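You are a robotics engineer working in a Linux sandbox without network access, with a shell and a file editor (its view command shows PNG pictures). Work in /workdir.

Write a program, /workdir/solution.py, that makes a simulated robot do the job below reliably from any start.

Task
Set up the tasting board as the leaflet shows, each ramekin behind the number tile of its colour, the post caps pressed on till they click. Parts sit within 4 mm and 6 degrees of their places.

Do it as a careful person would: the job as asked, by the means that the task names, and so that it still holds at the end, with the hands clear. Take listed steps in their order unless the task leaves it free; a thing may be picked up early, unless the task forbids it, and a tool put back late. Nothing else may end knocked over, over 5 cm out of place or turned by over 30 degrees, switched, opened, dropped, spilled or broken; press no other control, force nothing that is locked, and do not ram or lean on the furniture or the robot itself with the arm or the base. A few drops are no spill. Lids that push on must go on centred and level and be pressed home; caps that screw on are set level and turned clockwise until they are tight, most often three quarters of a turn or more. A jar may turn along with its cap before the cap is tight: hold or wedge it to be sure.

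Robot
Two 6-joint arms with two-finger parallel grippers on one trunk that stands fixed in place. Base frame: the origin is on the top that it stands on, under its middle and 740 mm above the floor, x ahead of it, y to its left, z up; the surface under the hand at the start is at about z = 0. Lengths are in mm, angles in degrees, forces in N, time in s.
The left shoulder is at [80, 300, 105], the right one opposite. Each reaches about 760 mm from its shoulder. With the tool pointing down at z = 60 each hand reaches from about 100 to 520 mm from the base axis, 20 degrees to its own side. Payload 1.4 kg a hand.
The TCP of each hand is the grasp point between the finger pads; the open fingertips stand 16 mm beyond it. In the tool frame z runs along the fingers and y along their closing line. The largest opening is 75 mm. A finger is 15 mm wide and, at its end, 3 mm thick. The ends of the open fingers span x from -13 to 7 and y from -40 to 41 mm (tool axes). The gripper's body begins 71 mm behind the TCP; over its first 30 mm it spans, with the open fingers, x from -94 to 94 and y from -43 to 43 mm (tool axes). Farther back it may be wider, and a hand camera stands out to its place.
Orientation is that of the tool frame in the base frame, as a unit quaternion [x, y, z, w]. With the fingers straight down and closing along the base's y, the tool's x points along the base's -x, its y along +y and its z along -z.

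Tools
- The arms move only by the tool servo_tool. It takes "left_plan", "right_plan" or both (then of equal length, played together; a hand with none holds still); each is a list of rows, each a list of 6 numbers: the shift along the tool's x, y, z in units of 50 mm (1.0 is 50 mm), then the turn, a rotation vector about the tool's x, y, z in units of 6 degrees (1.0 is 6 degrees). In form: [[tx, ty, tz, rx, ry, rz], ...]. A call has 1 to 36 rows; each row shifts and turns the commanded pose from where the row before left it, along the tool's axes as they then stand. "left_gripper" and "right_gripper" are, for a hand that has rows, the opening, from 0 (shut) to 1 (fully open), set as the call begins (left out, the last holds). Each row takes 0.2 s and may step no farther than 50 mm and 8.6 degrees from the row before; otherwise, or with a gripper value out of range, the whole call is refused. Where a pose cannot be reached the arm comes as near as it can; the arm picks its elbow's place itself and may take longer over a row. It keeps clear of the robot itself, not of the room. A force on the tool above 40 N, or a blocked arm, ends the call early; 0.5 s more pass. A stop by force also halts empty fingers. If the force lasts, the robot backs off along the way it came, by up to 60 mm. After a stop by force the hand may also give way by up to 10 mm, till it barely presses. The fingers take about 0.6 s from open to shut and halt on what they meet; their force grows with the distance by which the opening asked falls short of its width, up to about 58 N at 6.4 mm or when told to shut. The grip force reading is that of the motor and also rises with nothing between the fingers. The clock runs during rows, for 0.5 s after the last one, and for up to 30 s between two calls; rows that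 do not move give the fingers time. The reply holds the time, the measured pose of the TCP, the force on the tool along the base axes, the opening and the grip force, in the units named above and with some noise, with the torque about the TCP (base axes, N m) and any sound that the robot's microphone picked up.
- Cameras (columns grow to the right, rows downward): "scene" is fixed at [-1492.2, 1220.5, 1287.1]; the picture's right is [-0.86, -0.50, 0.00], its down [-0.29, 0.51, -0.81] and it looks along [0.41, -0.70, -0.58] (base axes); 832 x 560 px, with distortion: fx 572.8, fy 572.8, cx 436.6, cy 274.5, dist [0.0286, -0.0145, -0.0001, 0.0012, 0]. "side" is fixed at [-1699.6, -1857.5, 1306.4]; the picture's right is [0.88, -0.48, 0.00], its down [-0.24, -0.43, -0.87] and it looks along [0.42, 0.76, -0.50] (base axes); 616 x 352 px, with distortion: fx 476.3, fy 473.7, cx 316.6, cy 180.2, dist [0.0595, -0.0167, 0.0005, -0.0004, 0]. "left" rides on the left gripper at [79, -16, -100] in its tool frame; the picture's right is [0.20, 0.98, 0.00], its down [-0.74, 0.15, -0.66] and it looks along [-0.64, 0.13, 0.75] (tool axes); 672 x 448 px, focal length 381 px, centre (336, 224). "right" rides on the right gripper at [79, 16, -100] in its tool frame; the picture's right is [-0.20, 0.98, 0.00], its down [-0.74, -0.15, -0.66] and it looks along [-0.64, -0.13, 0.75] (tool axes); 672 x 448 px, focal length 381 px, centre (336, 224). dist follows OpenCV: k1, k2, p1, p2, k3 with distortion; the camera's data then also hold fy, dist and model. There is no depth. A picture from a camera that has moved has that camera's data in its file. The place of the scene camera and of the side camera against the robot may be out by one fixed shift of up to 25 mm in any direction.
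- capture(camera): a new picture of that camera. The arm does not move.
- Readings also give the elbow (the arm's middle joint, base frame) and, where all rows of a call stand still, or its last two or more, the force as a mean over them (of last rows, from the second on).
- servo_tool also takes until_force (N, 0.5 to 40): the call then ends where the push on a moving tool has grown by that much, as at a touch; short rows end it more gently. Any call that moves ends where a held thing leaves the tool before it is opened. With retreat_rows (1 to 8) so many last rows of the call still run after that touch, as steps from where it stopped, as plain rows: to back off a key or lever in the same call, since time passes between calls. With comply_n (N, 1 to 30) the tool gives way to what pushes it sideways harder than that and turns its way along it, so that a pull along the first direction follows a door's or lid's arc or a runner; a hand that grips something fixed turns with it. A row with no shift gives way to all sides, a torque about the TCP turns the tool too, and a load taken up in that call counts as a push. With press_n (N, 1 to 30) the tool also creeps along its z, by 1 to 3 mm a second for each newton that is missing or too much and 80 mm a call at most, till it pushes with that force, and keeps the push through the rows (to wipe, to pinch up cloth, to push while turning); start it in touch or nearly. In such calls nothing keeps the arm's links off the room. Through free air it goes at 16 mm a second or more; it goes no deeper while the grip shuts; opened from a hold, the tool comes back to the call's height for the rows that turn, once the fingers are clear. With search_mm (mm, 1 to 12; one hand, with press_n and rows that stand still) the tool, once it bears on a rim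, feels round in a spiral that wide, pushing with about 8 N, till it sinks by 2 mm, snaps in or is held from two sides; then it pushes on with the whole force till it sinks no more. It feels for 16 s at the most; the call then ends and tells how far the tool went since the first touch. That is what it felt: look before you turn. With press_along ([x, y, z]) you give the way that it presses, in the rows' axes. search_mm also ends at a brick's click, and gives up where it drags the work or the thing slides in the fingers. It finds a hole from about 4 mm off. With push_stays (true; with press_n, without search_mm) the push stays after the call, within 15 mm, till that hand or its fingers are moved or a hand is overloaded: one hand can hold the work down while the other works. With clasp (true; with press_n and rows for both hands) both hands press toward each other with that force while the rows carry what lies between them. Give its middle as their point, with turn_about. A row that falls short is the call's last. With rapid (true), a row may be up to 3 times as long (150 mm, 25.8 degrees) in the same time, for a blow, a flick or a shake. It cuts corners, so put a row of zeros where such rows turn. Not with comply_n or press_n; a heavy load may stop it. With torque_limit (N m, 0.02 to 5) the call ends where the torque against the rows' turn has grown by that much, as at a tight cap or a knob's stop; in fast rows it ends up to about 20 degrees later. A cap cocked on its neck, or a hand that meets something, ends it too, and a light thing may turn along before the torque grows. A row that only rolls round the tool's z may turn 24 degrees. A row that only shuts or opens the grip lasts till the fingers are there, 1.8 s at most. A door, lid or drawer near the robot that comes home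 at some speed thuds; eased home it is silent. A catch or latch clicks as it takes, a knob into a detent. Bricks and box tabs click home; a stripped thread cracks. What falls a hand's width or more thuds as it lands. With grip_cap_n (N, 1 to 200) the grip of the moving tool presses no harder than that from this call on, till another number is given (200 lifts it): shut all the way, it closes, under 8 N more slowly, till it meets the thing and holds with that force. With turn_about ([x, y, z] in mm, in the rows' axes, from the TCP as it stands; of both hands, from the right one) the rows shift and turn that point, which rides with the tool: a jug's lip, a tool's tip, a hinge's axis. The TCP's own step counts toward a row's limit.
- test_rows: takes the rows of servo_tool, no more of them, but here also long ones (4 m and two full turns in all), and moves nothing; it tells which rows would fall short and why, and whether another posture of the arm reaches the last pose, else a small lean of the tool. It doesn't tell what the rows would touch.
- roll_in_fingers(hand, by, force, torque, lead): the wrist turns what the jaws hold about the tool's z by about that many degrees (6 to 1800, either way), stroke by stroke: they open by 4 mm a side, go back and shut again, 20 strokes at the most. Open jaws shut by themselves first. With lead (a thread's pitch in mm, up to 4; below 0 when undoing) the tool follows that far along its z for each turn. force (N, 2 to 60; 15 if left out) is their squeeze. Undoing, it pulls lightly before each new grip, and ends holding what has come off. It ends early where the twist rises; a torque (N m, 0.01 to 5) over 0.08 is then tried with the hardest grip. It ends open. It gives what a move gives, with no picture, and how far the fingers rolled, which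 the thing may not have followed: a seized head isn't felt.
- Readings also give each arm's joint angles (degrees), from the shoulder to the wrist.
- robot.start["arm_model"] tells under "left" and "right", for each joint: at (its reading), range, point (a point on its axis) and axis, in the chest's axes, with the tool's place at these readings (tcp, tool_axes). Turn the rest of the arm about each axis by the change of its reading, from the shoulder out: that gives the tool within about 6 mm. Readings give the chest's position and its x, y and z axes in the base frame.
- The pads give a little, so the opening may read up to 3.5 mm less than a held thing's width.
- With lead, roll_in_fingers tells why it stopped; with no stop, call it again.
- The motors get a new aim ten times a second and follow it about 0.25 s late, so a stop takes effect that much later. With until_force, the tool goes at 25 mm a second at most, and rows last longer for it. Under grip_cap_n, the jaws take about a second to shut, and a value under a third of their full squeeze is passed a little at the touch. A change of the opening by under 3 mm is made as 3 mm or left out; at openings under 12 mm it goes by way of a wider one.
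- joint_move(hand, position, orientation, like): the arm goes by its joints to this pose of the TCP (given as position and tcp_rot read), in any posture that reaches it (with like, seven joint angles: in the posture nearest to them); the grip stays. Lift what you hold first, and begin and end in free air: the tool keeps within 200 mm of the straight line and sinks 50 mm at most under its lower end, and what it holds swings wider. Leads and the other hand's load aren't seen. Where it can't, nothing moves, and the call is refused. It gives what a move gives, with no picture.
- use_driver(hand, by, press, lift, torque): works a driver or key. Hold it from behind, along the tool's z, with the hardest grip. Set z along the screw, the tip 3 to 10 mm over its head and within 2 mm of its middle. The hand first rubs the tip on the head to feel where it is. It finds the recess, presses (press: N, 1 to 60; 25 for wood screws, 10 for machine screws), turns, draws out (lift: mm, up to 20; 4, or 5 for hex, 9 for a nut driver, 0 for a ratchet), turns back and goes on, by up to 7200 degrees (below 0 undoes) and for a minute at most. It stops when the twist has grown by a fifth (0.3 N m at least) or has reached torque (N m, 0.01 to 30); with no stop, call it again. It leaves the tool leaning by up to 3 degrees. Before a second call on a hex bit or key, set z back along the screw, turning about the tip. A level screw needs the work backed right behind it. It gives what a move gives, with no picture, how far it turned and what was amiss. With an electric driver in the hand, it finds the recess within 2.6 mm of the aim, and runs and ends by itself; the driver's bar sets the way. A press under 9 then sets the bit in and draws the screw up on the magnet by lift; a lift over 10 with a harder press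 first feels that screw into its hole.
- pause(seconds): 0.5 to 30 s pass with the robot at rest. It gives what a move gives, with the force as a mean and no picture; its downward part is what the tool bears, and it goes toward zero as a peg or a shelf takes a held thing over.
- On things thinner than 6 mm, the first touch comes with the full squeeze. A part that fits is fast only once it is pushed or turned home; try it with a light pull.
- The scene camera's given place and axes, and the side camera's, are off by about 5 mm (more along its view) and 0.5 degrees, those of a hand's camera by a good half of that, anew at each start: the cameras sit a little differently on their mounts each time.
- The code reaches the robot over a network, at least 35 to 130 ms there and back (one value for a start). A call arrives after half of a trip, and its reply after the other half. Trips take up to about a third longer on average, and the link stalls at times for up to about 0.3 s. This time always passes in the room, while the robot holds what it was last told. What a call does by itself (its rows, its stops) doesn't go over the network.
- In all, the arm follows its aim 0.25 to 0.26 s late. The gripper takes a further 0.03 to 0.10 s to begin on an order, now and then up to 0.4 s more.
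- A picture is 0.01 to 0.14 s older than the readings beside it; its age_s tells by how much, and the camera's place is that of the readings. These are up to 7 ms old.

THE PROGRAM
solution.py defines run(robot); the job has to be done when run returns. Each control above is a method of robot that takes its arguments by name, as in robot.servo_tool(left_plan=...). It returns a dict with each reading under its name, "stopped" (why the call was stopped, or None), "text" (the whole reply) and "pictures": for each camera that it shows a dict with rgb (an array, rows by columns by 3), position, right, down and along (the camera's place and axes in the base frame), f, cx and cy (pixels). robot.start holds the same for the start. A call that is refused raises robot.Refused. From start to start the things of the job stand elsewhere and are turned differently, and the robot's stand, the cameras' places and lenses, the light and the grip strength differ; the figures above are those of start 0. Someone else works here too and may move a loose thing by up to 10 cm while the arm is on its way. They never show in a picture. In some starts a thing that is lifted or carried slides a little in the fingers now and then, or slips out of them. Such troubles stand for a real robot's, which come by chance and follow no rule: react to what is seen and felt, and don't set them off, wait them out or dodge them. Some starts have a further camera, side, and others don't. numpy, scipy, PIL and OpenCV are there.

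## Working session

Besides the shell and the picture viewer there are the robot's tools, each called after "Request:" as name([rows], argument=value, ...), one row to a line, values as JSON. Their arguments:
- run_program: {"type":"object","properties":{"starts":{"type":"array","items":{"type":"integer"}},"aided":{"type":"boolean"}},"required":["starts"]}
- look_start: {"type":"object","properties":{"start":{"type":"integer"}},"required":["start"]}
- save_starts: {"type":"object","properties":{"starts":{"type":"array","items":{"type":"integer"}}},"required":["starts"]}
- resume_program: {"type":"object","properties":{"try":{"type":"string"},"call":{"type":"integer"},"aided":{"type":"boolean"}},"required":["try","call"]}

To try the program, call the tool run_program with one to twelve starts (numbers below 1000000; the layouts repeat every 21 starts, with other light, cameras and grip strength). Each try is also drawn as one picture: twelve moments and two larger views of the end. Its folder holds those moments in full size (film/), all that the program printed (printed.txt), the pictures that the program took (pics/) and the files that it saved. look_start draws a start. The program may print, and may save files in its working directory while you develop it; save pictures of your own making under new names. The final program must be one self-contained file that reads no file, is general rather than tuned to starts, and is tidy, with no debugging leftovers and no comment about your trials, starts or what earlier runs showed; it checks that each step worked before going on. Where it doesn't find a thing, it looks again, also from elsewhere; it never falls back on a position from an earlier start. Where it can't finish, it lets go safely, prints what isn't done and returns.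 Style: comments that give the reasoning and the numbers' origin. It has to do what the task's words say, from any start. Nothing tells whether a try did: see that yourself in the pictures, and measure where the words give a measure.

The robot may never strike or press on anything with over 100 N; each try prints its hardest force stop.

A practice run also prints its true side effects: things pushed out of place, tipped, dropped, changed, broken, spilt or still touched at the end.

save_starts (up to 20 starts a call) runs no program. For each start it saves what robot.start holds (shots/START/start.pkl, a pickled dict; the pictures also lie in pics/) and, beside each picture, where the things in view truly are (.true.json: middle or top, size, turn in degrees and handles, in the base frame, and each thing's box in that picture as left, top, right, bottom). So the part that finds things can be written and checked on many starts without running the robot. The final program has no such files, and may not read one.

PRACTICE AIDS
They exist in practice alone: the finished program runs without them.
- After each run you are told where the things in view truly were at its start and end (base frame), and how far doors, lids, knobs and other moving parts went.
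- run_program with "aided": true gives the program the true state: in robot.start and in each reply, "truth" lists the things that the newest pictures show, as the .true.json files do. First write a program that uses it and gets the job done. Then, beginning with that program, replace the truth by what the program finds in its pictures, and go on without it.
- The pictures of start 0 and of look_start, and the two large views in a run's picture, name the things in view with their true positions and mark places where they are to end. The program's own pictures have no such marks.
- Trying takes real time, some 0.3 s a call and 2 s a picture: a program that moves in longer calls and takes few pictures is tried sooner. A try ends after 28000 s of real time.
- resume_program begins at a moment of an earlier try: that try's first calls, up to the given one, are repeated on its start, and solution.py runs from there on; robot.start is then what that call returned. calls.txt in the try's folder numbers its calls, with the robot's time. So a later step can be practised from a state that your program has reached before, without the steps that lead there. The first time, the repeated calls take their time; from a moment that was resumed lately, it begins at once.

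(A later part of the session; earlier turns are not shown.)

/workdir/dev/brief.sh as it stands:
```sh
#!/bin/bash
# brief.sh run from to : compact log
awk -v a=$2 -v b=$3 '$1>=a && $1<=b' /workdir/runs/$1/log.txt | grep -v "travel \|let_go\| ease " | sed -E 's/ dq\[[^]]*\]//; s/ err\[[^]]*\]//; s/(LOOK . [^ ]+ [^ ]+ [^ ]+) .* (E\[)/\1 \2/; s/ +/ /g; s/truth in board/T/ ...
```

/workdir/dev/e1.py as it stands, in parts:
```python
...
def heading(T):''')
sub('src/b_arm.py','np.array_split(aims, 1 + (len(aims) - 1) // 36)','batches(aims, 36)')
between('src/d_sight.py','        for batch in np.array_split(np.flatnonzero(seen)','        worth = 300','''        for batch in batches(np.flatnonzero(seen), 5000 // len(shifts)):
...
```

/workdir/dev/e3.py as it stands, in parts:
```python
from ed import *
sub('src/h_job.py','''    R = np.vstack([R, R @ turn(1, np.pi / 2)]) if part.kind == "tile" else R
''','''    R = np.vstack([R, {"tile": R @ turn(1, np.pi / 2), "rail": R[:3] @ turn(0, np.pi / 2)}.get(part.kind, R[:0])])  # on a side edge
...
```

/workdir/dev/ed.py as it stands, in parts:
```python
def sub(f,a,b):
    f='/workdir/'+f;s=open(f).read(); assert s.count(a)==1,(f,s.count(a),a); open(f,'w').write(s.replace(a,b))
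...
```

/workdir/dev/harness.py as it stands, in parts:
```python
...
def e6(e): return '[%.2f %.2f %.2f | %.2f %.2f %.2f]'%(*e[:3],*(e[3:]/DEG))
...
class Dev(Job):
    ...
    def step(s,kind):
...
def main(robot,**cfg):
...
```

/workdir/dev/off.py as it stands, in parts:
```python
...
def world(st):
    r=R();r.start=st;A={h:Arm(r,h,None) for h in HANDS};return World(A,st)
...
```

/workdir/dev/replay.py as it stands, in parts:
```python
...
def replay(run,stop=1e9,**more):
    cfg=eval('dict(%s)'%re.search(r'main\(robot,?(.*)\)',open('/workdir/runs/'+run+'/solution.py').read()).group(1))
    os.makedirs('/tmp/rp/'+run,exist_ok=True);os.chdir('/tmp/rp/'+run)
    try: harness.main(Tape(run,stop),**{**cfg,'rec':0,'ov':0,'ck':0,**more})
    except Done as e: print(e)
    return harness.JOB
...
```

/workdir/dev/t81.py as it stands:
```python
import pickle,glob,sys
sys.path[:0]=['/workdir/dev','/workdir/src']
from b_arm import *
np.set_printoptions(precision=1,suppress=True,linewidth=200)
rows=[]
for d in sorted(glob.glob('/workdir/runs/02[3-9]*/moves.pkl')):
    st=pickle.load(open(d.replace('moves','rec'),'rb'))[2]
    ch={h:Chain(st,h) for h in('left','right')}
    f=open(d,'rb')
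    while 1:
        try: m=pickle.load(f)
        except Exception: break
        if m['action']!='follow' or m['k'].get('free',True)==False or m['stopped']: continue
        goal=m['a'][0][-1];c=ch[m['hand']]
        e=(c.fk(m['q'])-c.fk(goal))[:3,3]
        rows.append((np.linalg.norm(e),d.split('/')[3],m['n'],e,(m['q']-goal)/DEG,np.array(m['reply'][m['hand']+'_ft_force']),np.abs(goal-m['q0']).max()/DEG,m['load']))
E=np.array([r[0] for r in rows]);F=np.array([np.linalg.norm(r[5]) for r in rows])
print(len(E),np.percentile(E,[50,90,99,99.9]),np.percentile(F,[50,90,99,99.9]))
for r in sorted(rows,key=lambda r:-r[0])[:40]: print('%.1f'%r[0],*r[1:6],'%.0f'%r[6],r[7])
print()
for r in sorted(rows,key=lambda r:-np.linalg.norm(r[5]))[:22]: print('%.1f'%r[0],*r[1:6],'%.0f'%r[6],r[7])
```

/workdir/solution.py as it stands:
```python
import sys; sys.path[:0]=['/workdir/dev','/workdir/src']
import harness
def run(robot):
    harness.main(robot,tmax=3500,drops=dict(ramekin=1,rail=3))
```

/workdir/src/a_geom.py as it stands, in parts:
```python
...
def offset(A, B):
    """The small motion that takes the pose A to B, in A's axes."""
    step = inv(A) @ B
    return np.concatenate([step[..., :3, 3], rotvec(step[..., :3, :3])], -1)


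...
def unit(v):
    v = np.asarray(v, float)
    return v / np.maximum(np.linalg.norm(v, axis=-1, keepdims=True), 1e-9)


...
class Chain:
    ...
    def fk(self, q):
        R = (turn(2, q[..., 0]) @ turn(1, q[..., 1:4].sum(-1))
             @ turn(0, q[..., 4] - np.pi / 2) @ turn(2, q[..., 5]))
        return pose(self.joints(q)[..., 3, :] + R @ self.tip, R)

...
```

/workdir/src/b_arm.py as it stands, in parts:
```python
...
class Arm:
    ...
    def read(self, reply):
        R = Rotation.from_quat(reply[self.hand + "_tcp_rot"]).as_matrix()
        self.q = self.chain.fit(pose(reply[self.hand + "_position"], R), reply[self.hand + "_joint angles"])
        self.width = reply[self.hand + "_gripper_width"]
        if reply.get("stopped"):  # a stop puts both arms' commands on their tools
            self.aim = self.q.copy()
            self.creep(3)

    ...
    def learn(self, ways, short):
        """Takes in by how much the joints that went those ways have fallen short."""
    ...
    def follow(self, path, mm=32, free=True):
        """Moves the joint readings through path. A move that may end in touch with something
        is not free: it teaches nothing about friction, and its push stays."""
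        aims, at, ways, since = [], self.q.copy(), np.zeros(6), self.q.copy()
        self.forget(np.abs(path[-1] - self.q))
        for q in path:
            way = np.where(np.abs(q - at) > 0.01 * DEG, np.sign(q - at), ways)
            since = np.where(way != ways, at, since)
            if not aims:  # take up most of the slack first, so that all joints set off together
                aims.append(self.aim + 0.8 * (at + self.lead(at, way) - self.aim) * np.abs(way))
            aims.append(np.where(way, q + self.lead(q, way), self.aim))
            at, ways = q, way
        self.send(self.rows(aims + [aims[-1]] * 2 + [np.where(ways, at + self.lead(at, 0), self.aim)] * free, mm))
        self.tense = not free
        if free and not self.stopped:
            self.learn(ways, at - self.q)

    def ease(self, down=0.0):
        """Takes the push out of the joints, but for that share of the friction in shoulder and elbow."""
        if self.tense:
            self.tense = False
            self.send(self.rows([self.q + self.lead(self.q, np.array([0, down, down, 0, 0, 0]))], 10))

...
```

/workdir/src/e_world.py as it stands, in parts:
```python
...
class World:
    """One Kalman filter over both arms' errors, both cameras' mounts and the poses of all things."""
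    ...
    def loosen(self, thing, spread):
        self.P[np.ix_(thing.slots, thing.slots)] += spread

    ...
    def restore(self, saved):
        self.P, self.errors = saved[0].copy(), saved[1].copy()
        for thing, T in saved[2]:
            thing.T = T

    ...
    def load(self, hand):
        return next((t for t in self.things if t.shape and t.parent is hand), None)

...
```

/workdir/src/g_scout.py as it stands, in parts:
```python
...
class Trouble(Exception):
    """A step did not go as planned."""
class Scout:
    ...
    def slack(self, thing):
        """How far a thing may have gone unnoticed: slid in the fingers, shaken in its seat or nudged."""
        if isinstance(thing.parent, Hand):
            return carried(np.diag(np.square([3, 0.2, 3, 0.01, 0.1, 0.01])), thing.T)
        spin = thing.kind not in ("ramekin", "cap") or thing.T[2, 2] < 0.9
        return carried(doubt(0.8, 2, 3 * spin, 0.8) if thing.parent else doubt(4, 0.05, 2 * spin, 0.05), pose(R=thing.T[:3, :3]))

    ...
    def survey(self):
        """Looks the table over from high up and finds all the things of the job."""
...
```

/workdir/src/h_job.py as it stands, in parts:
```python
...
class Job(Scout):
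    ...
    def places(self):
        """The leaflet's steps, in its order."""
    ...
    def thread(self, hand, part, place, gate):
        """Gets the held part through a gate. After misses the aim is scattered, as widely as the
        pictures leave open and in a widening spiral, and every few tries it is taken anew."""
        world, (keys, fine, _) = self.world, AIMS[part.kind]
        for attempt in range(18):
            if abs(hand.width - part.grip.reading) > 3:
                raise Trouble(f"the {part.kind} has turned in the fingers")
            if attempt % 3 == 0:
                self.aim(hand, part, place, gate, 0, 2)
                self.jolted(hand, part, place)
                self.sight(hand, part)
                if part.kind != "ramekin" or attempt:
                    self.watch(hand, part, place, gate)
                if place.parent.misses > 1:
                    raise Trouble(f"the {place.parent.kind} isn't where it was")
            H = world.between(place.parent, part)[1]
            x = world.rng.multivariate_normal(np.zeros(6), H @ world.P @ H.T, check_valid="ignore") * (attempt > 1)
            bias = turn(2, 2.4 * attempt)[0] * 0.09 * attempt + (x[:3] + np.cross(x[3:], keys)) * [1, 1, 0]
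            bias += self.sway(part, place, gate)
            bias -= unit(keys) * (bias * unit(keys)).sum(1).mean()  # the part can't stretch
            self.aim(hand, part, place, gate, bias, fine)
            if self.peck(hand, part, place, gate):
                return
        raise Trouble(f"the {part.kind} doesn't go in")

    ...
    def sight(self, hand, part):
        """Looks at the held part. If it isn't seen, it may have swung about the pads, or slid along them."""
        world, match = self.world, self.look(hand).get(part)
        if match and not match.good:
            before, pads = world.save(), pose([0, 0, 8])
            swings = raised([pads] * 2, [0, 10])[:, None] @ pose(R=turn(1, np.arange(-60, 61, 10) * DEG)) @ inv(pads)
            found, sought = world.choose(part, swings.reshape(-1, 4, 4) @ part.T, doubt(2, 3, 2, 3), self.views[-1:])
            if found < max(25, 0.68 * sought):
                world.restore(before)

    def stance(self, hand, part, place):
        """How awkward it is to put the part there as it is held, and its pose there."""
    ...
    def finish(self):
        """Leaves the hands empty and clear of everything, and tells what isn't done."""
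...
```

```bash
cd /workdir && cat >> dev/t81.py <<'E'
print('flagged')
for r in rows:
    p=r[5]@r[3]/r[0]
    if r[0]>5 and p>6.5 and not r[1].endswith('72'): print('%.1f p%.1f'%(r[0],p),*r[1:4],r[5],'%.0f'%r[6],r[7])
E
OMP_NUM_THREADS=1 python3 dev/t81.py | sed -n '/flagged/,$p'
```

```text
flagged
7.2 p7.3 023_start21 31 [6.5 2.4 2. ] [7.5 0.3 1.7] 53 None
9.8 p9.6 023_start21 546 [-5.5 -8.1 -0.8] [-7.8 -5.6 -7.5] 7 spoon
8.0 p9.7 023_start31 109 [4.7 6.  2.2] [8.  5.5 3. ] 61 None
6.2 p7.4 023_start34 313 [-1.2  3.8 -4.8] [-4.7  7.5 -2.4] 11 None
9.5 p6.9 023_start36 116 [-2.9  2.4 -8.7] [-5.2  3.7 -4.8] 65 ramekin
5.7 p6.7 023_start36 346 [2.8 1.6 4.7] [6.4 2.2 3.5] 6 None
8.4 p6.9 023_start37 350 [-1.8  1.6 -8. ] [-5.4  5.1 -4.9] 1 None
7.1 p6.5 023_start38 31 [6.7 1.5 1.8] [ 6.5 -0.2  1.6] 46 None
6.3 p8.1 023_start38 506 [-3.6  1.9 -4.9] [-6.3  0.5 -5.7] 42 None
6.8 p6.7 023_start38 544 [-3.8 -4.9  2.9] [-6.7 -6.8 -4.6] 74 None
5.8 p7.3 023_start38 568 [-4.5  1.  -3.6] [-5.6  0.5 -4.7] 28 None
5.1 p6.6 023_start40 106 [ 1.4 -2.   4.4] [ 6.7 -6.   2.7] 6 None
11.0 p7.7 023_start41 425 [-5.  -8.8 -4.3] [-3.4 -6.4 -2.6] 3 None
116.6 p7.0 023_start41 456 [73.7 20.7 87.9] [  2.5 -12.1  10. ] 56 cap
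45.3 p13.3 023_start41 757 [17.5 21.1 36. ] [-2.6 -0.6 18.4] 80 cap
9.8 p7.3 026_start43 625 [-2.4 -0.6  9.5] [ 4.  -2.9  8.4] 2 None
9.7 p9.3 026_start43 626 [-2.4 -0.3  9.4] [ 3.3 -2.4 10.4] 2 None
9.3 p9.7 026_start43 627 [-2.  -0.1  9. ] [ 2.3 -1.9 10.4] 1 None
5.8 p6.9 026_start45 393 [ 5.7 -1.2 -0. ] [7.2 0.8 1.6] 32 None
6.1 p6.6 026_start46 668 [-0.9 -3.9 -4.7] [-4.4 -4.6 -4. ] 108 None
5.8 p7.4 026_start47 91 [-0.9  2.5 -5.1] [-4.7  5.6 -4.8] 53 ramekin
11.9 p8.0 026_start47 233 [-1.   1.1 11.8] [3.1 1.6 8.2] 4 None
11.2 p12.8 026_start47 234 [-0.8  1.1 11.2] [ 2.1  3.4 12.7] 3 None
10.7 p14.4 026_start47 235 [-0.2  1.  10.7] [ 4.1  5.4 14. ] 3 None
7.4 p6.5 026_start53 179 [ 0.3  3.8 -6.4] [-6.1  9.9 -2. ] 13 None
5.4 p6.6 026_start59 381 [-1.2  0.2 -5.2] [-7.5  5.7 -4.8] 59 cap
7.1 p7.3 026_start59 528 [4.9 3.4 3.9] [5.1 3.  4.4] 64 None
11.3 p6.7 026_start59 785 [-5.4 -4.7 -8.7] [-4.5 -3.3 -4.1] 135 tile
6.2 p7.1 028_start63 63 [-3.8  1.1 -4.7] [-5.2  2.8 -4.4] 41 ramekin
6.0 p8.1 028_start66 42 [-2.8  0.3 -5.3] [-8.4  2.5 -4.5] 60 ramekin
6.3 p6.7 028_start66 109 [-2.7 -2.5 -5.1] [-10.1  -1.3  -2.3] 6 None
8.1 p8.8 029_start58 294 [-3.6  1.5 -7.1] [-7.8  2.4 -5.6] 78 rail
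7.6 p6.6 029_start60 176 [-4.5  3.4 -5.1] [-4.6  4.1 -3. ] 1 None
35.7 p9.3 029_start65 92 [-3.   4.5 35.3] [-7.8 -2.   9. ] 6 None
40.2 p11.7 029_start65 94 [-4.4  2.6 39.9] [-17.1  -5.9  10.3] 5 None
39.4 p16.4 029_start65 95 [-4.4  2.5 39.1] [-15.   -4.   15.1] 4 None
39.2 p18.7 029_start65 96 [-4.1  2.4 38.9] [-17.   -3.8  17.3] 4 None
16.7 p10.0 029_start65 315 [ 1.7  0.1 16.6] [ 0.4 -0.6 10. ] 3 None
21.0 p13.5 029_start65 317 [ 2.4  1.  20.9] [-1.3  0.  13.7] 3 None
20.3 p15.1 029_start65 318 [ 2.2  1.2 20.1] [-3.6  2.5 15.5] 3 None
19.8 p17.3 029_start65 319 [ 2.   1.  19.7] [-4.2  3.5 17.7] 2 None
7.4 p6.7 029_start65 363 [-1.3 -1.3 -7.2] [-6.1 -1.2 -5.6] 58 rail
12.6 p14.0 029_start71 444 [-1.9  6.8 10.4] [-2.4  4.6 13.5] 4 None
11.4 p12.2 029_start71 505 [-1.7  4.4 10.4] [ 2.7  2.1 12.9] 4 None
11.1 p15.6 029_start71 506 [-1.7  4.1 10.2] [-0.2  1.9 16.2] 4 None
10.9 p20.5 029_start71 507 [-1.4  3.5 10.2] [-0.9  4.4 20.2] 3 None
8.0 p6.5 029_start71 967 [-2.9 -5.2 -5.3] [-4.3 -3.5 -4. ] 40 None/workdir/dev/t81.py:24: RuntimeWarning: invalid value encountered in scalar divide
  p=r[5]@r[3]/r[0]
```

```bash
cd /workdir && bash dev/brief.sh 026_start43 616 634 170; for d in runs/02[689]*; do python3 - $d <<'E'
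import sys,re
held=None
for l in open(sys.argv[1]+'/log.txt'):
    w=l.split()
    if len(w)>3 and w[1]=='put': held=(w[2][0],w[3])
    elif len(w)>1 and w[1] in('let_go','MISHAP'): held=None
    elif held and len(w)>2 and w[1]=='LOOK' and w[2]==held[0]:
        m=[x for x in w[3:] if x.startswith(held[1]+':')]
        if len(m)==1 and '!' in m[0]: print(sys.argv[1][5:],w[0],m[0],end='; ')
E
done
```

```text
616 r follow n5 F [ 2 0 -1] 
617 LOOK r board:134/156 spoon:70/79 rail:68/71~ postS:62/71 tile0:59/70 spoonS:63/71 post:34/49 cap:41/43 junk:22/46! tile3:36/36 post:31/34 ramekin1:69/79~ ramekin3:57/
617 topness 2.434846945098342
617 topness None
617 ==== PLAN tile t=1361 real=2312 wait=2105 pics=171
617 take left tile3 grip(w40L p90)
617 make_room right
618 r follow n3 F [-1 -1 0] 
620 l follow n5 F [ 4 -1 0] 
621 l grip (50,) -> 49.5 F [ 2 -2 -1] 
622 LOOK l tile3:98/98 tile2:73/83 board:70/91 tile0:48/58 tileS:47/51 junk:6/18! ramekin2:35/39~ 
623 l follow n1 F [0 0 5] 
624 LOOK l tile3:96/99 board:70/87 tile2:75/84 tileS:58/61 tile0:32/32 junk:5/14! ramekin2:29/33 
625 l follow n1 F [ 4 -3 8] 
626 l follow n1 F [ 3 -2 10] 
627 l follow n1 F [ 2 -2 10] 
628 l follow n2 F [ 3 -3 20] 
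630 l grip (0, 60) -> 0.0 F [0 0 2] 
631 l grip (50,) -> 49.8 F [2 0 2] 
632 l follow n2 F [ 1 -2 -1] 
632 TROUBLE the fingers missed the tile
632 MISHAP the fingers missed the tile
632 regain tile3
632 inspect tile3 1
633 l follow n3 F [ 0 0 -1] 
634 LOOK l board:85/103 tile3:81/95 tile0:66/70 spoon:55/63 tileS:30/40 rail:33/38 ramekin1:51/67 tile2:2/16! postS:13/17 spoon:13/13 ramekin2:36/40~ ramekin0:13/16 
634 inspect -> 0.86
634 ==== PLAN tile t=1403 real=2371 wait=2162 pics=174
634 take right tile3 grip(w40L p81)
634 make_room left
026_start46 738 spoon:22/78!; 026_start46 765 spoon:31/81!(s20); 026_start46 767 spoon:32/82!; 026_start46 779 spoon:30/81!(s16); 028_start54 74 ramekin0:33/132!; 028_start54 77 ramekin0:32/137!; 028_start54 85 ramekin0:33/134!(s19); 028_start54 109 ramekin0:9/134!; 028_start54 120 ramekin0:13/134!; 028_start54 133 ramekin0:13/135!; 028_start54 147 ramekin0:6/135!; 028_start54 173 ramekin0:27/144!(s19); 028_start54 175 ramekin0:10/142!; 028_start54 187 ramekin0:44/142!(s17); 028_start54 203 ramekin0:42/145!(s20); 028_start54 223 ramekin0:20/138!; 028_start54 245 ramekin0:17/137!; 028_start54 259 ramekin0:16/143!; 028_start54 278 ramekin0:7/144!; 028_start54 282 ramekin0:8/146!; 029_start68 1331 spoon:42/87!; 029_start72 67 ramekin0:31/67!; 029_start72 87 ramekin0:27/61!; 
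```

```bash
cd /workdir && ls dev | tr '\n' ' '; cat dev/replay.py 2>/dev/null | head -50; cat dev/ed.py
```

```text
__pycache__ brief.sh build.py crop.py data.py e1.py e2.py e3.py ed.py errm.py exp1.py fake.py fing.py fit0.py harness.py kin.py lib0.py logw.py mont.py mv.py off.py ov0.py par.sh pk.sh replay.py shapefit.py smoke.py stiff.py stub.py summ.py t1.py t10.py t11.py t12.py t13.py t14.py t15.py t16.py t17.py t18.py t19.py t2.py t20.py t21.py t22.py t23.py t24.py t25.py t26.py t27.py t28.py t29.py t3.py t30.py t31.py t32.py t33.py t34.py t35.py t36.py t37.py t38.py t39.py t4.py t40.py t41.py t42.py t43.py t44.py t45.py t46.py t47.py t48.py t49.py t5.py t50.py t51.py t52.py t53.py t54.py t55.py t56.py t57.py t58.py t59.py t6.py t60.py t61.py t62.py t63.py t64.py t65.py t66.py t67.py t68.py t69.py t7.py t70.py t71.py t72.py t73.py t74.py t75.py t76.py t77.py t78.py t79.py t8.py t80.py t81.py t9.py tri0.py truth.py v1.py """replay.py RUN [N]: reruns the program on a run's recorded replies (SRC=run/src for its own source)"""
import sys,os,pickle,re
sys.path.insert(0,'/workdir/dev')
import harness
from harness import *
class Done(BaseException): pass
class Tape:
    class Refused(Exception): pass
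    def __init__(s,run,stop=1e9):
        s.f=open('/workdir/runs/'+run+'/rec.pkl','rb');s.start=s.next()[2];s.n=0;s.stop=stop
    def next(s):
        try: n,k,r=pickle.load(s.f)
        except EOFError: raise Done('end')
        if isinstance(r,dict):
            for p in r['pictures'].values(): p['rgb']=cv2.imdecode(p['rgb'],1)
        return n,k,r
    def __getattr__(s,name):
        def call(**k):
            if s.n>=s.stop: raise Done('stop')
            n,k0,r=s.next()
            if n!=name or set(k)!=set(k0): raise Done('diverged at %d'%s.n)
            if isinstance(r,str): raise s.Refused(r)
            s.n+=1;return r
        return call
def replay(run,stop=1e9,**more):
    cfg=eval('dict(%s)'%re.search(r'main\(robot,?(.*)\)',open('/workdir/runs/'+run+'/solution.py').read()).group(1))
    os.makedirs('/tmp/rp/'+run,exist_ok=True);os.chdir('/tmp/rp/'+run)
    try: harness.main(Tape(run,stop),**{**cfg,'rec':0,'ov':0,'ck':0,**more})
    except Done as e: print(e)
    return harness.JOB
if __name__=='__main__': replay(sys.argv[1],*map(int,sys.argv[2:]))
def sub(f,a,b):
    f='/workdir/'+f;s=open(f).read(); assert s.count(a)==1,(f,s.count(a),a); open(f,'w').write(s.replace(a,b))
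def between(f,a,b,new):
    """replace from the start of a up to (not including) b"""
    f='/workdir/'+f;s=open(f).read(); assert s.count(a)==1,(f,s.count(a),a); i=s.index(a); j=s.index(b,i+1) if b else len(s); open(f,'w').write(s[:i]+new+s[j:])
```

```bash
cd /workdir && cat > dev/t82.py <<'E'
import sys;sys.path.insert(0,'/workdir/dev')
import replay,harness
from harness import *
old=World.choose
def ch(s,thing,places,spread,views):
    T=thing.T;r=old(s,thing,places,spread,views)
    if isinstance(thing.parent,Hand): print(harness.R.n,thing.kind,r,e6(offset(T,thing.T)))
    return r
World.choose=ch
replay.replay(sys.argv[1],int(sys.argv[2]))
E
SRC=/workdir/runs/029_start72/src OMP_NUM_THREADS=1 timeout 500 python3 dev/t82.py 029_start72 90
```

```text
67 ramekin (np.float64(50.73955773955774), np.float64(72.0)) [-0.88 4.84 -0.41 | 27.25 3.45 -0.85]
87 ramekin (np.float64(50.36363636363637), np.float64(63.0)) [0.84 -6.45 2.98 | -32.60 -3.22 -0.10]
stop
```

```bash
cd /workdir && python3 - <<'E'
import pickle
f=open('/workdir/runs/029_start72/rec.pkl','rb');n=-1
while n<100:
    a,k,r=pickle.load(f);n+=1
    if a=='capture' and n>50:
        t=r.get('truth');t=t.get('things') if isinstance(t,dict) else t
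        print(n,k,[(x['centre'],x.get('tilt')) for x in t if 'ramekin' in x['name'] and x['centre'][2]>25])
E
```

```text
52 {'camera': 'left'} [([484.0, 233.0, 39.0], 30)]
56 {'camera': 'left'} [([484.0, 233.0, 39.0], 30)]
59 {'camera': 'left'} [([484.0, 233.0, 39.0], 30)]
65 {'camera': 'left'} [([406.0, 166.0, 47.0], 0)]
67 {'camera': 'left'} [([413.0, 164.0, 52.0], 2)]
81 {'camera': 'left'} [([427.0, 154.0, 75.0], 32)]
83 {'camera': 'right'} [([427.0, 154.0, 76.0], 32)]
85 {'camera': 'right'} [([427.0, 154.0, 76.0], 32)]
87 {'camera': 'left'} [([482.0, 232.0, 42.0], 2)]
92 {'camera': 'left'} [([491.0, 234.0, 35.0], 27)]
95 {'camera': 'left'} [([492.0, 235.0, 35.0], 30)]
97 {'camera': 'left'} [([492.0, 235.0, 35.0], 30)]
99 {'camera': 'right'} [([492.0, 235.0, 35.0], 30)]
```

View /workdir/runs/029_start72/ov/067.jpg

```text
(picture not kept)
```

```bash
cd /workdir && python3 - <<'E'
import sys;sys.path.insert(0,'dev')
from ed import *
sub('src/h_job.py','''            if found < max(25, 0.68 * sought):
                world.restore(before)

    def stance''','''            if found > max(25, 0.68 * sought, 1.8 * match.found):
                raise Trouble(f"the {part.kind} has turned in the fingers")
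            world.restore(before)

    def stance''')
sub('src/h_job.py','''                self.sight(hand, part)
                if part.kind != "ramekin" or attempt:''','''                self.sight(hand, part)
                if part.kind == "tile":  # held by its edges it swings easily, which its own camera hardly sees
                    world.loosen(part, 0.15 * self.slack(part))
                if part.kind != "ramekin" or attempt:''')
sub('src/b_arm.py','''        self.width = reply[self.hand + "_gripper_width"]
''','''        self.width, self.force = reply[self.hand + "_gripper_width"], reply[self.hand + "_ft_force"]
''')
sub('src/b_arm.py','''        self.tense = not free
        if free and not self.stopped:
            self.learn(ways, at - self.q)
''','''        self.tense, off = not free, (self.chain.fk(self.q) - self.chain.fk(at))[:3, 3]
        if self.tense or self.stopped:
            return
        # Free moves end within 10 mm and 10 N in 99 of 100 cases. With both, the hand bears on something.
        self.tense = np.linalg.norm(off) > 9 and unit(off) @ self.force > 9
        if self.tense:
            self.ease()
            self.stopped = "something is in its way" if np.linalg.norm(off) > 16 else self.stopped
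        else:
            self.learn(ways, at - self.q)
''')
E
sed -n 1,60p dev/fake.py; cat dev/par.sh
```

```text
"""kinematic dry run of the whole job: no pictures, perfect arm"""
from t26 import *
import harness
from harness import name
class M: good=True;share=1;sought=100;found=100
class Fake(Job):
    def play(s,hand,action,*a,**k):
        s.calls+=1
        if action=='follow':
            hand.arm.q=np.array(a[0][-1]);s.world.moved(hand,hand.arm.q)
        if action=='grip': hand.width=a[0] if a[0] else s.w
        s.clicked=action=='push' and getattr(s.world.load(hand),'kind',0)=='cap' or s.clicked
    def slide(s,hand,tool,**k):
        if k.get('free')==False and not s.world.load(hand): tool=raised(tool,2.5)
        super().slide(hand,tool,**k)
    def seek(s,part,views):
        T=part.T;c=apply(T,part.shape.centre);part.lost=False
        part.T=flat(*c[:2]) @flat(0,0,0,heading(T)) if (abs(T[2,2])>.5 if part.kind=='rail' else T[2,2]>(.98 if part.kind=='tile' else .8)) else flat(*c[:2],LYING[part.kind][0],np.arctan2(T[1,2],T[0,2]))@laid(part,T)
    def look(s,hand): s.looks+=1;return {t:M for t in s.world.things if t.shape}
    def take(s,hand,part,grip):
        s.w=grip.width;s.out+=' %s%s%d'%(hand.name[0].upper(),part.kind[:2],np.arccos(min(1,-grip.tool[2,2]))/DEG);return super().take(hand,part,grip)
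    def watch(s,*a):
        s.val=0;r=super().watch(*a);s.out+='(%s)'%('--' if r is None else '%.1f'%s.val);return r
    def peer(s,target,worth,*a,**k):
        def w(c,v):
            x=worth(c,v);s.val=max(getattr(s,'val',0),x);return x
        return super().peer(target,w,*a,**k)
    def check_colours(s,kind): pass
    def gauge(s,spoon):
        s.world.choose=lambda *a:(100,100);super().gauge(spoon)
    @contextmanager
    def guarded(s):
        n=len(s.troubles)
        with Job.guarded(s): yield
        if len(s.troubles)>n: s.out+=' !!'+s.troubles[-1]
if __name__=='__main__':
  for n in map(int,sys.argv[1:]):
    t0=time.time();J=loadjob(n);J.__class__=Fake;J.out=str(n);J.calls=J.looks=0
    try:
        for kind in J.steps:
            if not J.step(kind): J.out+=' FAILED'
        J.out+=' rev%s'%J.review();J.finish()
    except Exception as e: J.out+=' EXC '+repr(e);import traceback;traceback.print_exc() if not isinstance(e,RuntimeError) else 0
    print(J.out,'calls',J.calls,J.looks,'%.0fs'%(time.time()-t0),flush=True)
#!/bin/bash
export OMP_NUM_THREADS=1
(python3 $1 0 2 4 6 8 10 12 14 16 18 20 > /tmp/a.txt 2>&1 & python3 $1 1 3 5 7 9 11 13 15 17 19 > /tmp/b.txt 2>&1; wait); cat /tmp/a.txt /tmp/b.txt
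```

```bash
cd /workdir && cat > dev/t83.py <<'E'
import pickle,glob,sys
for d in sorted(glob.glob('/workdir/runs/%s*/rec.pkl'%sys.argv[1])):
    f=open(d,'rb');last={};first={}
    while 1:
        try: a,k,r=pickle.load(f)
        except Exception: break
        t=r.get('truth') if isinstance(r,dict) else None
        t=t.get('things') if isinstance(t,dict) else t
        for x in t or []:
            if x['name']=='tasting board': B=x
            if x['name'] in('rail post','number tile','spoon rail'):
                first.setdefault(x['name'],x['yaw'])
                z={'rail post':53,'number tile':32,'spoon rail':80}[x['name']]
                if abs(x['centre'][2]-z)<1: last[x['name'],round(x['centre'][1]/38)]=x['yaw']
    if last: print(d.split('/')[3],{k:round((v-B['yaw']+180)%360-180) for k,v in first.items()},[(k[0][-4:],round((v-B['yaw']+45)%360-45)) for k,v in sorted(last.items())])
E
python3 dev/t83.py 02[689]
```

```text
026_start42 {'number tile': -16, 'rail post': -5, 'spoon rail': -2} [('tile', 0), ('tile', -1), ('tile', -1), ('tile', 180), ('post', -1), ('post', -1), ('post', 90), ('rail', 0)]
026_start43 {'number tile': -5, 'rail post': -21, 'spoon rail': -14} [('tile', 180), ('tile', 0), ('tile', 0), ('tile', 0), ('post', 0), ('post', 90), ('post', 90), ('rail', 0)]
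026_start45 {'number tile': -6, 'rail post': -4, 'spoon rail': 172} [('tile', 0), ('tile', 0), ('tile', 0), ('tile', 179), ('post', 0), ('post', 0), ('rail', 180)]
026_start46 {'number tile': 15, 'rail post': 7, 'spoon rail': 1} [('tile', 0), ('tile', 0), ('tile', 180), ('tile', 0), ('post', 180), ('post', 0), ('rail', 0)]
026_start47 {'number tile': -14, 'rail post': -35, 'spoon rail': 0} [('tile', 0), ('tile', 180), ('tile', 0), ('post', 270), ('post', 0), ('rail', 0)]
026_start48 {'number tile': -1, 'rail post': 14, 'spoon rail': 6} [('post', 0), ('post', 91), ('rail', 0)]
026_start50 {'number tile': -4, 'rail post': -4, 'spoon rail': -3} [('post', 0), ('post', 89), ('rail', 0)]
026_start51 {'number tile': -8, 'rail post': -20, 'spoon rail': 0} [('tile', 0), ('tile', -1), ('tile', 0), ('tile', 0), ('post', 0), ('post', 88), ('rail', -1)]
026_start53 {'number tile': -21, 'rail post': 15, 'spoon rail': -1} [('tile', 1), ('tile', 0), ('tile', 0), ('tile', 0), ('post', -1), ('post', 90), ('rail', 1)]
026_start59 {'number tile': -14, 'rail post': -2, 'spoon rail': 4} [('tile', 180), ('tile', 0), ('tile', 0), ('tile', 0), ('post', 0), ('post', 0), ('rail', 0)]
026_start62 {'number tile': -3, 'rail post': -6, 'spoon rail': 0} [('tile', 0), ('tile', 0), ('tile', 0), ('tile', 179), ('post', 1), ('post', 0), ('rail', 0)]
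028_start54 {'number tile': 7, 'rail post': -22, 'spoon rail': 6} [('tile', 180), ('tile', 1), ('tile', 1), ('tile', 0), ('post', 0), ('post', 0), ('rail', 0)]
028_start55 {'number tile': -16, 'rail post': 18, 'spoon rail': 1} [('tile', 0), ('tile', 0), ('tile', 0), ('tile', 0), ('post', -1), ('post', 90), ('rail', 0)]
028_start57 {'number tile': -9, 'rail post': -11, 'spoon rail': 1} [('tile', 1), ('tile', 1), ('tile', 1), ('tile', 1), ('post', 0), ('post', 91), ('rail', 0)]
028_start58 {'number tile': -7, 'rail post': -3, 'spoon rail': 12} [('post', 0), ('post', 90)]
028_start60 {'number tile': -5, 'rail post': -5, 'spoon rail': -20} [('post', -1), ('post', 89)]
028_start61 {'number tile': -7, 'rail post': -22, 'spoon rail': 173} [('post', 0), ('post', 1)]
028_start63 {'number tile': -16, 'rail post': -5, 'spoon rail': -2} [('post', 0), ('post', 0), ('post', 90)]
028_start64 {'number tile': -5, 'rail post': -21, 'spoon rail': -14} [('post', 0), ('post', 90), ('post', 91)]
028_start65 {'number tile': -11, 'rail post': 5, 'spoon rail': -4} [('post', -1), ('post', 90)]
028_start66 {'number tile': -6, 'rail post': -4, 'spoon rail': 172} [('post', 0), ('post', 0)]
028_start70 {'number tile': -6, 'rail post': -4, 'spoon rail': -173} [('tile', 0), ('tile', 0), ('tile', 0), ('tile', 0), ('tile', -1), ('post', 0), ('post', 90), ('post', 90), ('rail', 180)]
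028_start73 {'number tile': 3, 'rail post': -8, 'spoon rail': -8} [('tile', 1), ('tile', 0), ('tile', 1), ('tile', 0), ('post', 0), ('post', 90), ('rail', 0)]
029_start58 {'number tile': -7, 'rail post': -3, 'spoon rail': 12} [('tile', -1), ('tile', 1), ('tile', 0), ('tile', 0), ('post', -1), ('post', 89), ('rail', 0)]
029_start60 {'number tile': -5, 'rail post': -5, 'spoon rail': -20} [('tile', 0), ('tile', 0), ('tile', 0), ('tile', -1), ('post', 0), ('post', 91), ('rail', 0)]
029_start61 {'number tile': -7, 'rail post': -22, 'spoon rail': 173} [('tile', 0), ('tile', 1), ('tile', 1), ('tile', 0), ('post', 0), ('post', 2), ('rail', 180)]
029_start63 {'number tile': -16, 'rail post': -5, 'spoon rail': -2} [('tile', 0), ('tile', 0), ('tile', 0), ('tile', 0), ('post', 0), ('post', -1), ('post', 90), ('rail', 0)]
029_start64 {'number tile': -5, 'rail post': -21, 'spoon rail': -14} [('tile', 180), ('tile', 0), ('tile', 0), ('tile', 0), ('post', 0), ('post', 91), ('post', 180), ('post', 180), ('rail', 180), ('rail', 180)]
029_start65 {'number tile': -6, 'rail post': 10, 'spoon rail': 1} [('tile', -1), ('tile', -1), ('tile', 0), ('tile', 0), ('post', -1), ('post', 89), ('rail', -1)]
029_start66 {'number tile': -6, 'rail post': -4, 'spoon rail': 172} [('tile', 0), ('tile', 0), ('tile', 0), ('tile', 0), ('post', 0), ('post', 0), ('rail', 180)]
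029_start67 {'number tile': 15, 'rail post': 7, 'spoon rail': 1} [('tile', 0), ('tile', 0), ('tile', 0), ('tile', 0), ('post', 1), ('post', 90), ('rail', 0)]
029_start68 {'number tile': -14, 'rail post': -35, 'spoon rail': 0} [('post', 270), ('post', 0), ('rail', 180)]
029_start69 {'number tile': -1, 'rail post': 14, 'spoon rail': 6} [('tile', 0), ('tile', 0), ('tile', 0), ('tile', 0), ('post', 0), ('post', 90), ('rail', 1)]
029_start71 {'number tile': -4, 'rail post': -4, 'spoon rail': -3} [('tile', -1), ('tile', 0), ('tile', 0), ('tile', -1), ('post', 0), ('post', 90), ('rail', 0)]
029_start72 {'number tile': -8, 'rail post': -20, 'spoon rail': 0} [('tile', 0), ('tile', 179), ('tile', 0), ('tile', 180), ('post', -1), ('post', 89), ('rail', -1)]
```

```bash
cd /workdir/dev && ./par.sh fake.py | grep -v "is set up" | sed -E 's/\([0-9.]+\)//g' | tee /tmp/fake_base.txt | cut -c1-200
```

```text
0 Lra11 Lra12 Lra23 Lra35 Rpo24 Rpo12 Lpo54 Lra36 Lca20 Rca39 Rsp45 Rsp49 Rsp59 Lsp49 Rsp59 Lti5 Rti5 Lti10 Lti15 revTrue calls 361 168 19s
2 Lra18 Lra24 Lra36 Lra42 Rpo12 Rpo42 Rra30 Rca9 Lca34 Rsp29 Rsp34 Rsp44 Rsp60 Rti5 Lti10 Rti5 Rti5 revTrue calls 325 153 15s
4 Lra11 Lra12 Lra11 Lra30 Lpo17 Lpo29 Rra41 Lca20 Lca29 Lsp35 Lsp39 Lsp50 Lsp59 Lti9 Lti4 Lti4 Lti0 revTrue calls 321 153 13s
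6 Lra12 Lra17 Lra36 Lra35 Rpo12 Lpo36 Rra36 Lca29 Rca40 Rsp35 Rsp49 Lsp59 Rsp30 Rsp59 Lti10 Lti10 Lti15 Rti5 revTrue calls 348 163 33s
8 Lra11 Lra11 Lra11 Lra18 Rpo12 Lpo36 Lra24 Lca9 Rca19 Rsp29 Rsp39 Rsp14(--) Rsp54 Lsp64 Lti5 Rti5 Lti5 Rti10 revTrue calls 346 160 25s
10 Lra12 Lra18 Lra30 Lra41 Rpo11 Lpo53 Rra36 Lca20 Rca34 Rsp34 Rsp44 Rsp54 Rsp59 Lti5 Rti4 Rti9 Rti14 revTrue calls 326 153 16s
12 Lra11 Lra12 Lra18 Lra29 Rpo11 Lpo54 Rra30 Lca15 Rca29 Rsp34 Rsp39 Rsp54 Lsp45 Rsp54 Rti4 Lti4 Rti4 Rti9 revTrue calls 348 163 23s
14 Lra11 Lra12 Lra18 Lra29 Rpo29 Lpo48 Lra30 Rca39 Lca19 Rsp45 Rsp50 Rsp59 Lsp44 Rsp60 Rti5 Lti5 Lti5 Lti10 revTrue calls 346 163 23s
16 Lra12 Lra12 Lra24 Lra35 Rpo24 Lpo48 Lra36 Lca14 Rca39 Rsp44 Rsp15 Rsp49 Rsp59 Lsp65 Rti4 Lti4 Rti14 Rti14 revTrue calls 346 161 26s
18 Lra11 Lra11 Lra11 Lra23 Rpo18 Lpo42 Lra17 Lca9 Lca45 Rsp40 Rsp45 Rsp55 Rsp60 Rti5 Lti5 Lti5 Lti5 revTrue calls 326 153 20s
20 Lra12 Lra12 Lra23 Lra36 Rpo18 Rpo48 Lra35 Lca14 Rca25 Rsp35 Rsp45 Rsp50 Rsp60 Rti5 Lti5 Rti10 Lti15 revTrue calls 323 153 18s
1 Lra18 Lra17 Lra30 Lra41 Rpo11 Rpo47 Rra36 Lca29 Rca34 Rsp34 Rsp45 Lsp60 Rsp45 Rsp59 Lti9 Rti4 Lti9 Lti19 revTrue calls 349 163 19s
3 Lra11 Lra23 Lra23 Lra47 Lpo29 Rpo23 Rra42 Lca29 Lca45 Rsp54 Lsp59 Rsp19 Lsp49 Rsp14 Lsp59 Lti9 Lti9 Lti9 Lti14 revTrue calls 356 169 37s
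5 Lra11 Lra11 Lra11 Lra24 Rpo11 Lpo53 Rra36 Lca14 Rca25 Rsp35 Rsp45 Rsp60 Lsp39 Rsp60 Lti4 Lti9 Rti4 Rti14 revTrue calls 351 163 22s
7 Lra12 Lra12 Lra11 Lra24 Rpo11 Rpo41 Rra18 Lca10 Rca24 Rsp29 Rsp34 Rsp44 Rsp59 Lti5 Lti5 Rti5 Rti5 revTrue calls 327 153 25s
9 Lra11 Lra12 Lra17 Lra29 Rpo30 Rpo12 Lpo42 Lra29 Lca15 Rca34 Rsp50 Rsp55 Rsp60 Lsp70 Rti10 Lti4 Rti15 Rti20 revTrue calls 340 158 21s
11 Lra11 Lra12 Lra17 Lra36 Rpo23 Lpo54(--) Lra36 Lca14 Rca29 Rsp45 Rsp50 Rsp60 Lsp45 Rsp60 Lti4 Rti4 Lti9 Lti14 revTrue calls 348 162 20s
13 Lra11 Lra11 Lra23 Lra35 Rpo24 Lpo54 Lra35 Lca14 Rca24 Rsp45 Rsp14 Rsp50 Rsp60 Rsp60 Rti5 Lti5 Rti10 Lti10 revTrue calls 344 161 29s
15 Lra11 Lra11 Lra24 Lra36 Rpo17 Lpo47 Lra42 Lca19 Rca24 Rsp40 Rsp50 Lsp60 Rsp50 Rsp60 Rti4 Lti9 Rti9 Rti19 revTrue calls 346 163 19s
17 Lra18 Lra30 Lra29 Lra35 Rpo18 Lpo36 Rra42 Lca39 Lca44 Lsp50 Lsp59 Rsp39 Lsp59 Lti10 Lti10 Lti15 Lti20 revTrue calls 323 153 16s
19 Lra12 Lra17 Lra24 Lra35 Rpo23 Rpo53 Lra30 Lca14 Rca24 Rsp45 Rsp50 Rsp55 Rsp60 Rti4 Lti4 Rti14 Rti14 revTrue calls 325 153 19s
```

```bash
cd /workdir && cat runs/028_start58/solution.py; cat > solution.py <<'E'
import sys; sys.path[:0]=['/workdir/dev','/workdir/src']
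import harness
def script(J):
    J.survey()
    J.steps, J.first = J.places(), {thing: thing.T for thing in J.world.things}
    for kind in ('ramekin','post','rail'): J.step(kind)
    J.finish()
def run(robot):
    harness.main(robot,tmax=1700,drops=dict(rail=4),script=script)
E
```

```text
import sys; sys.path[:0]=['/workdir/dev','/workdir/src']
import harness
def run(robot):
    harness.main(robot,tmax=3500,drops=dict(ramekin=2,rail=3))
```

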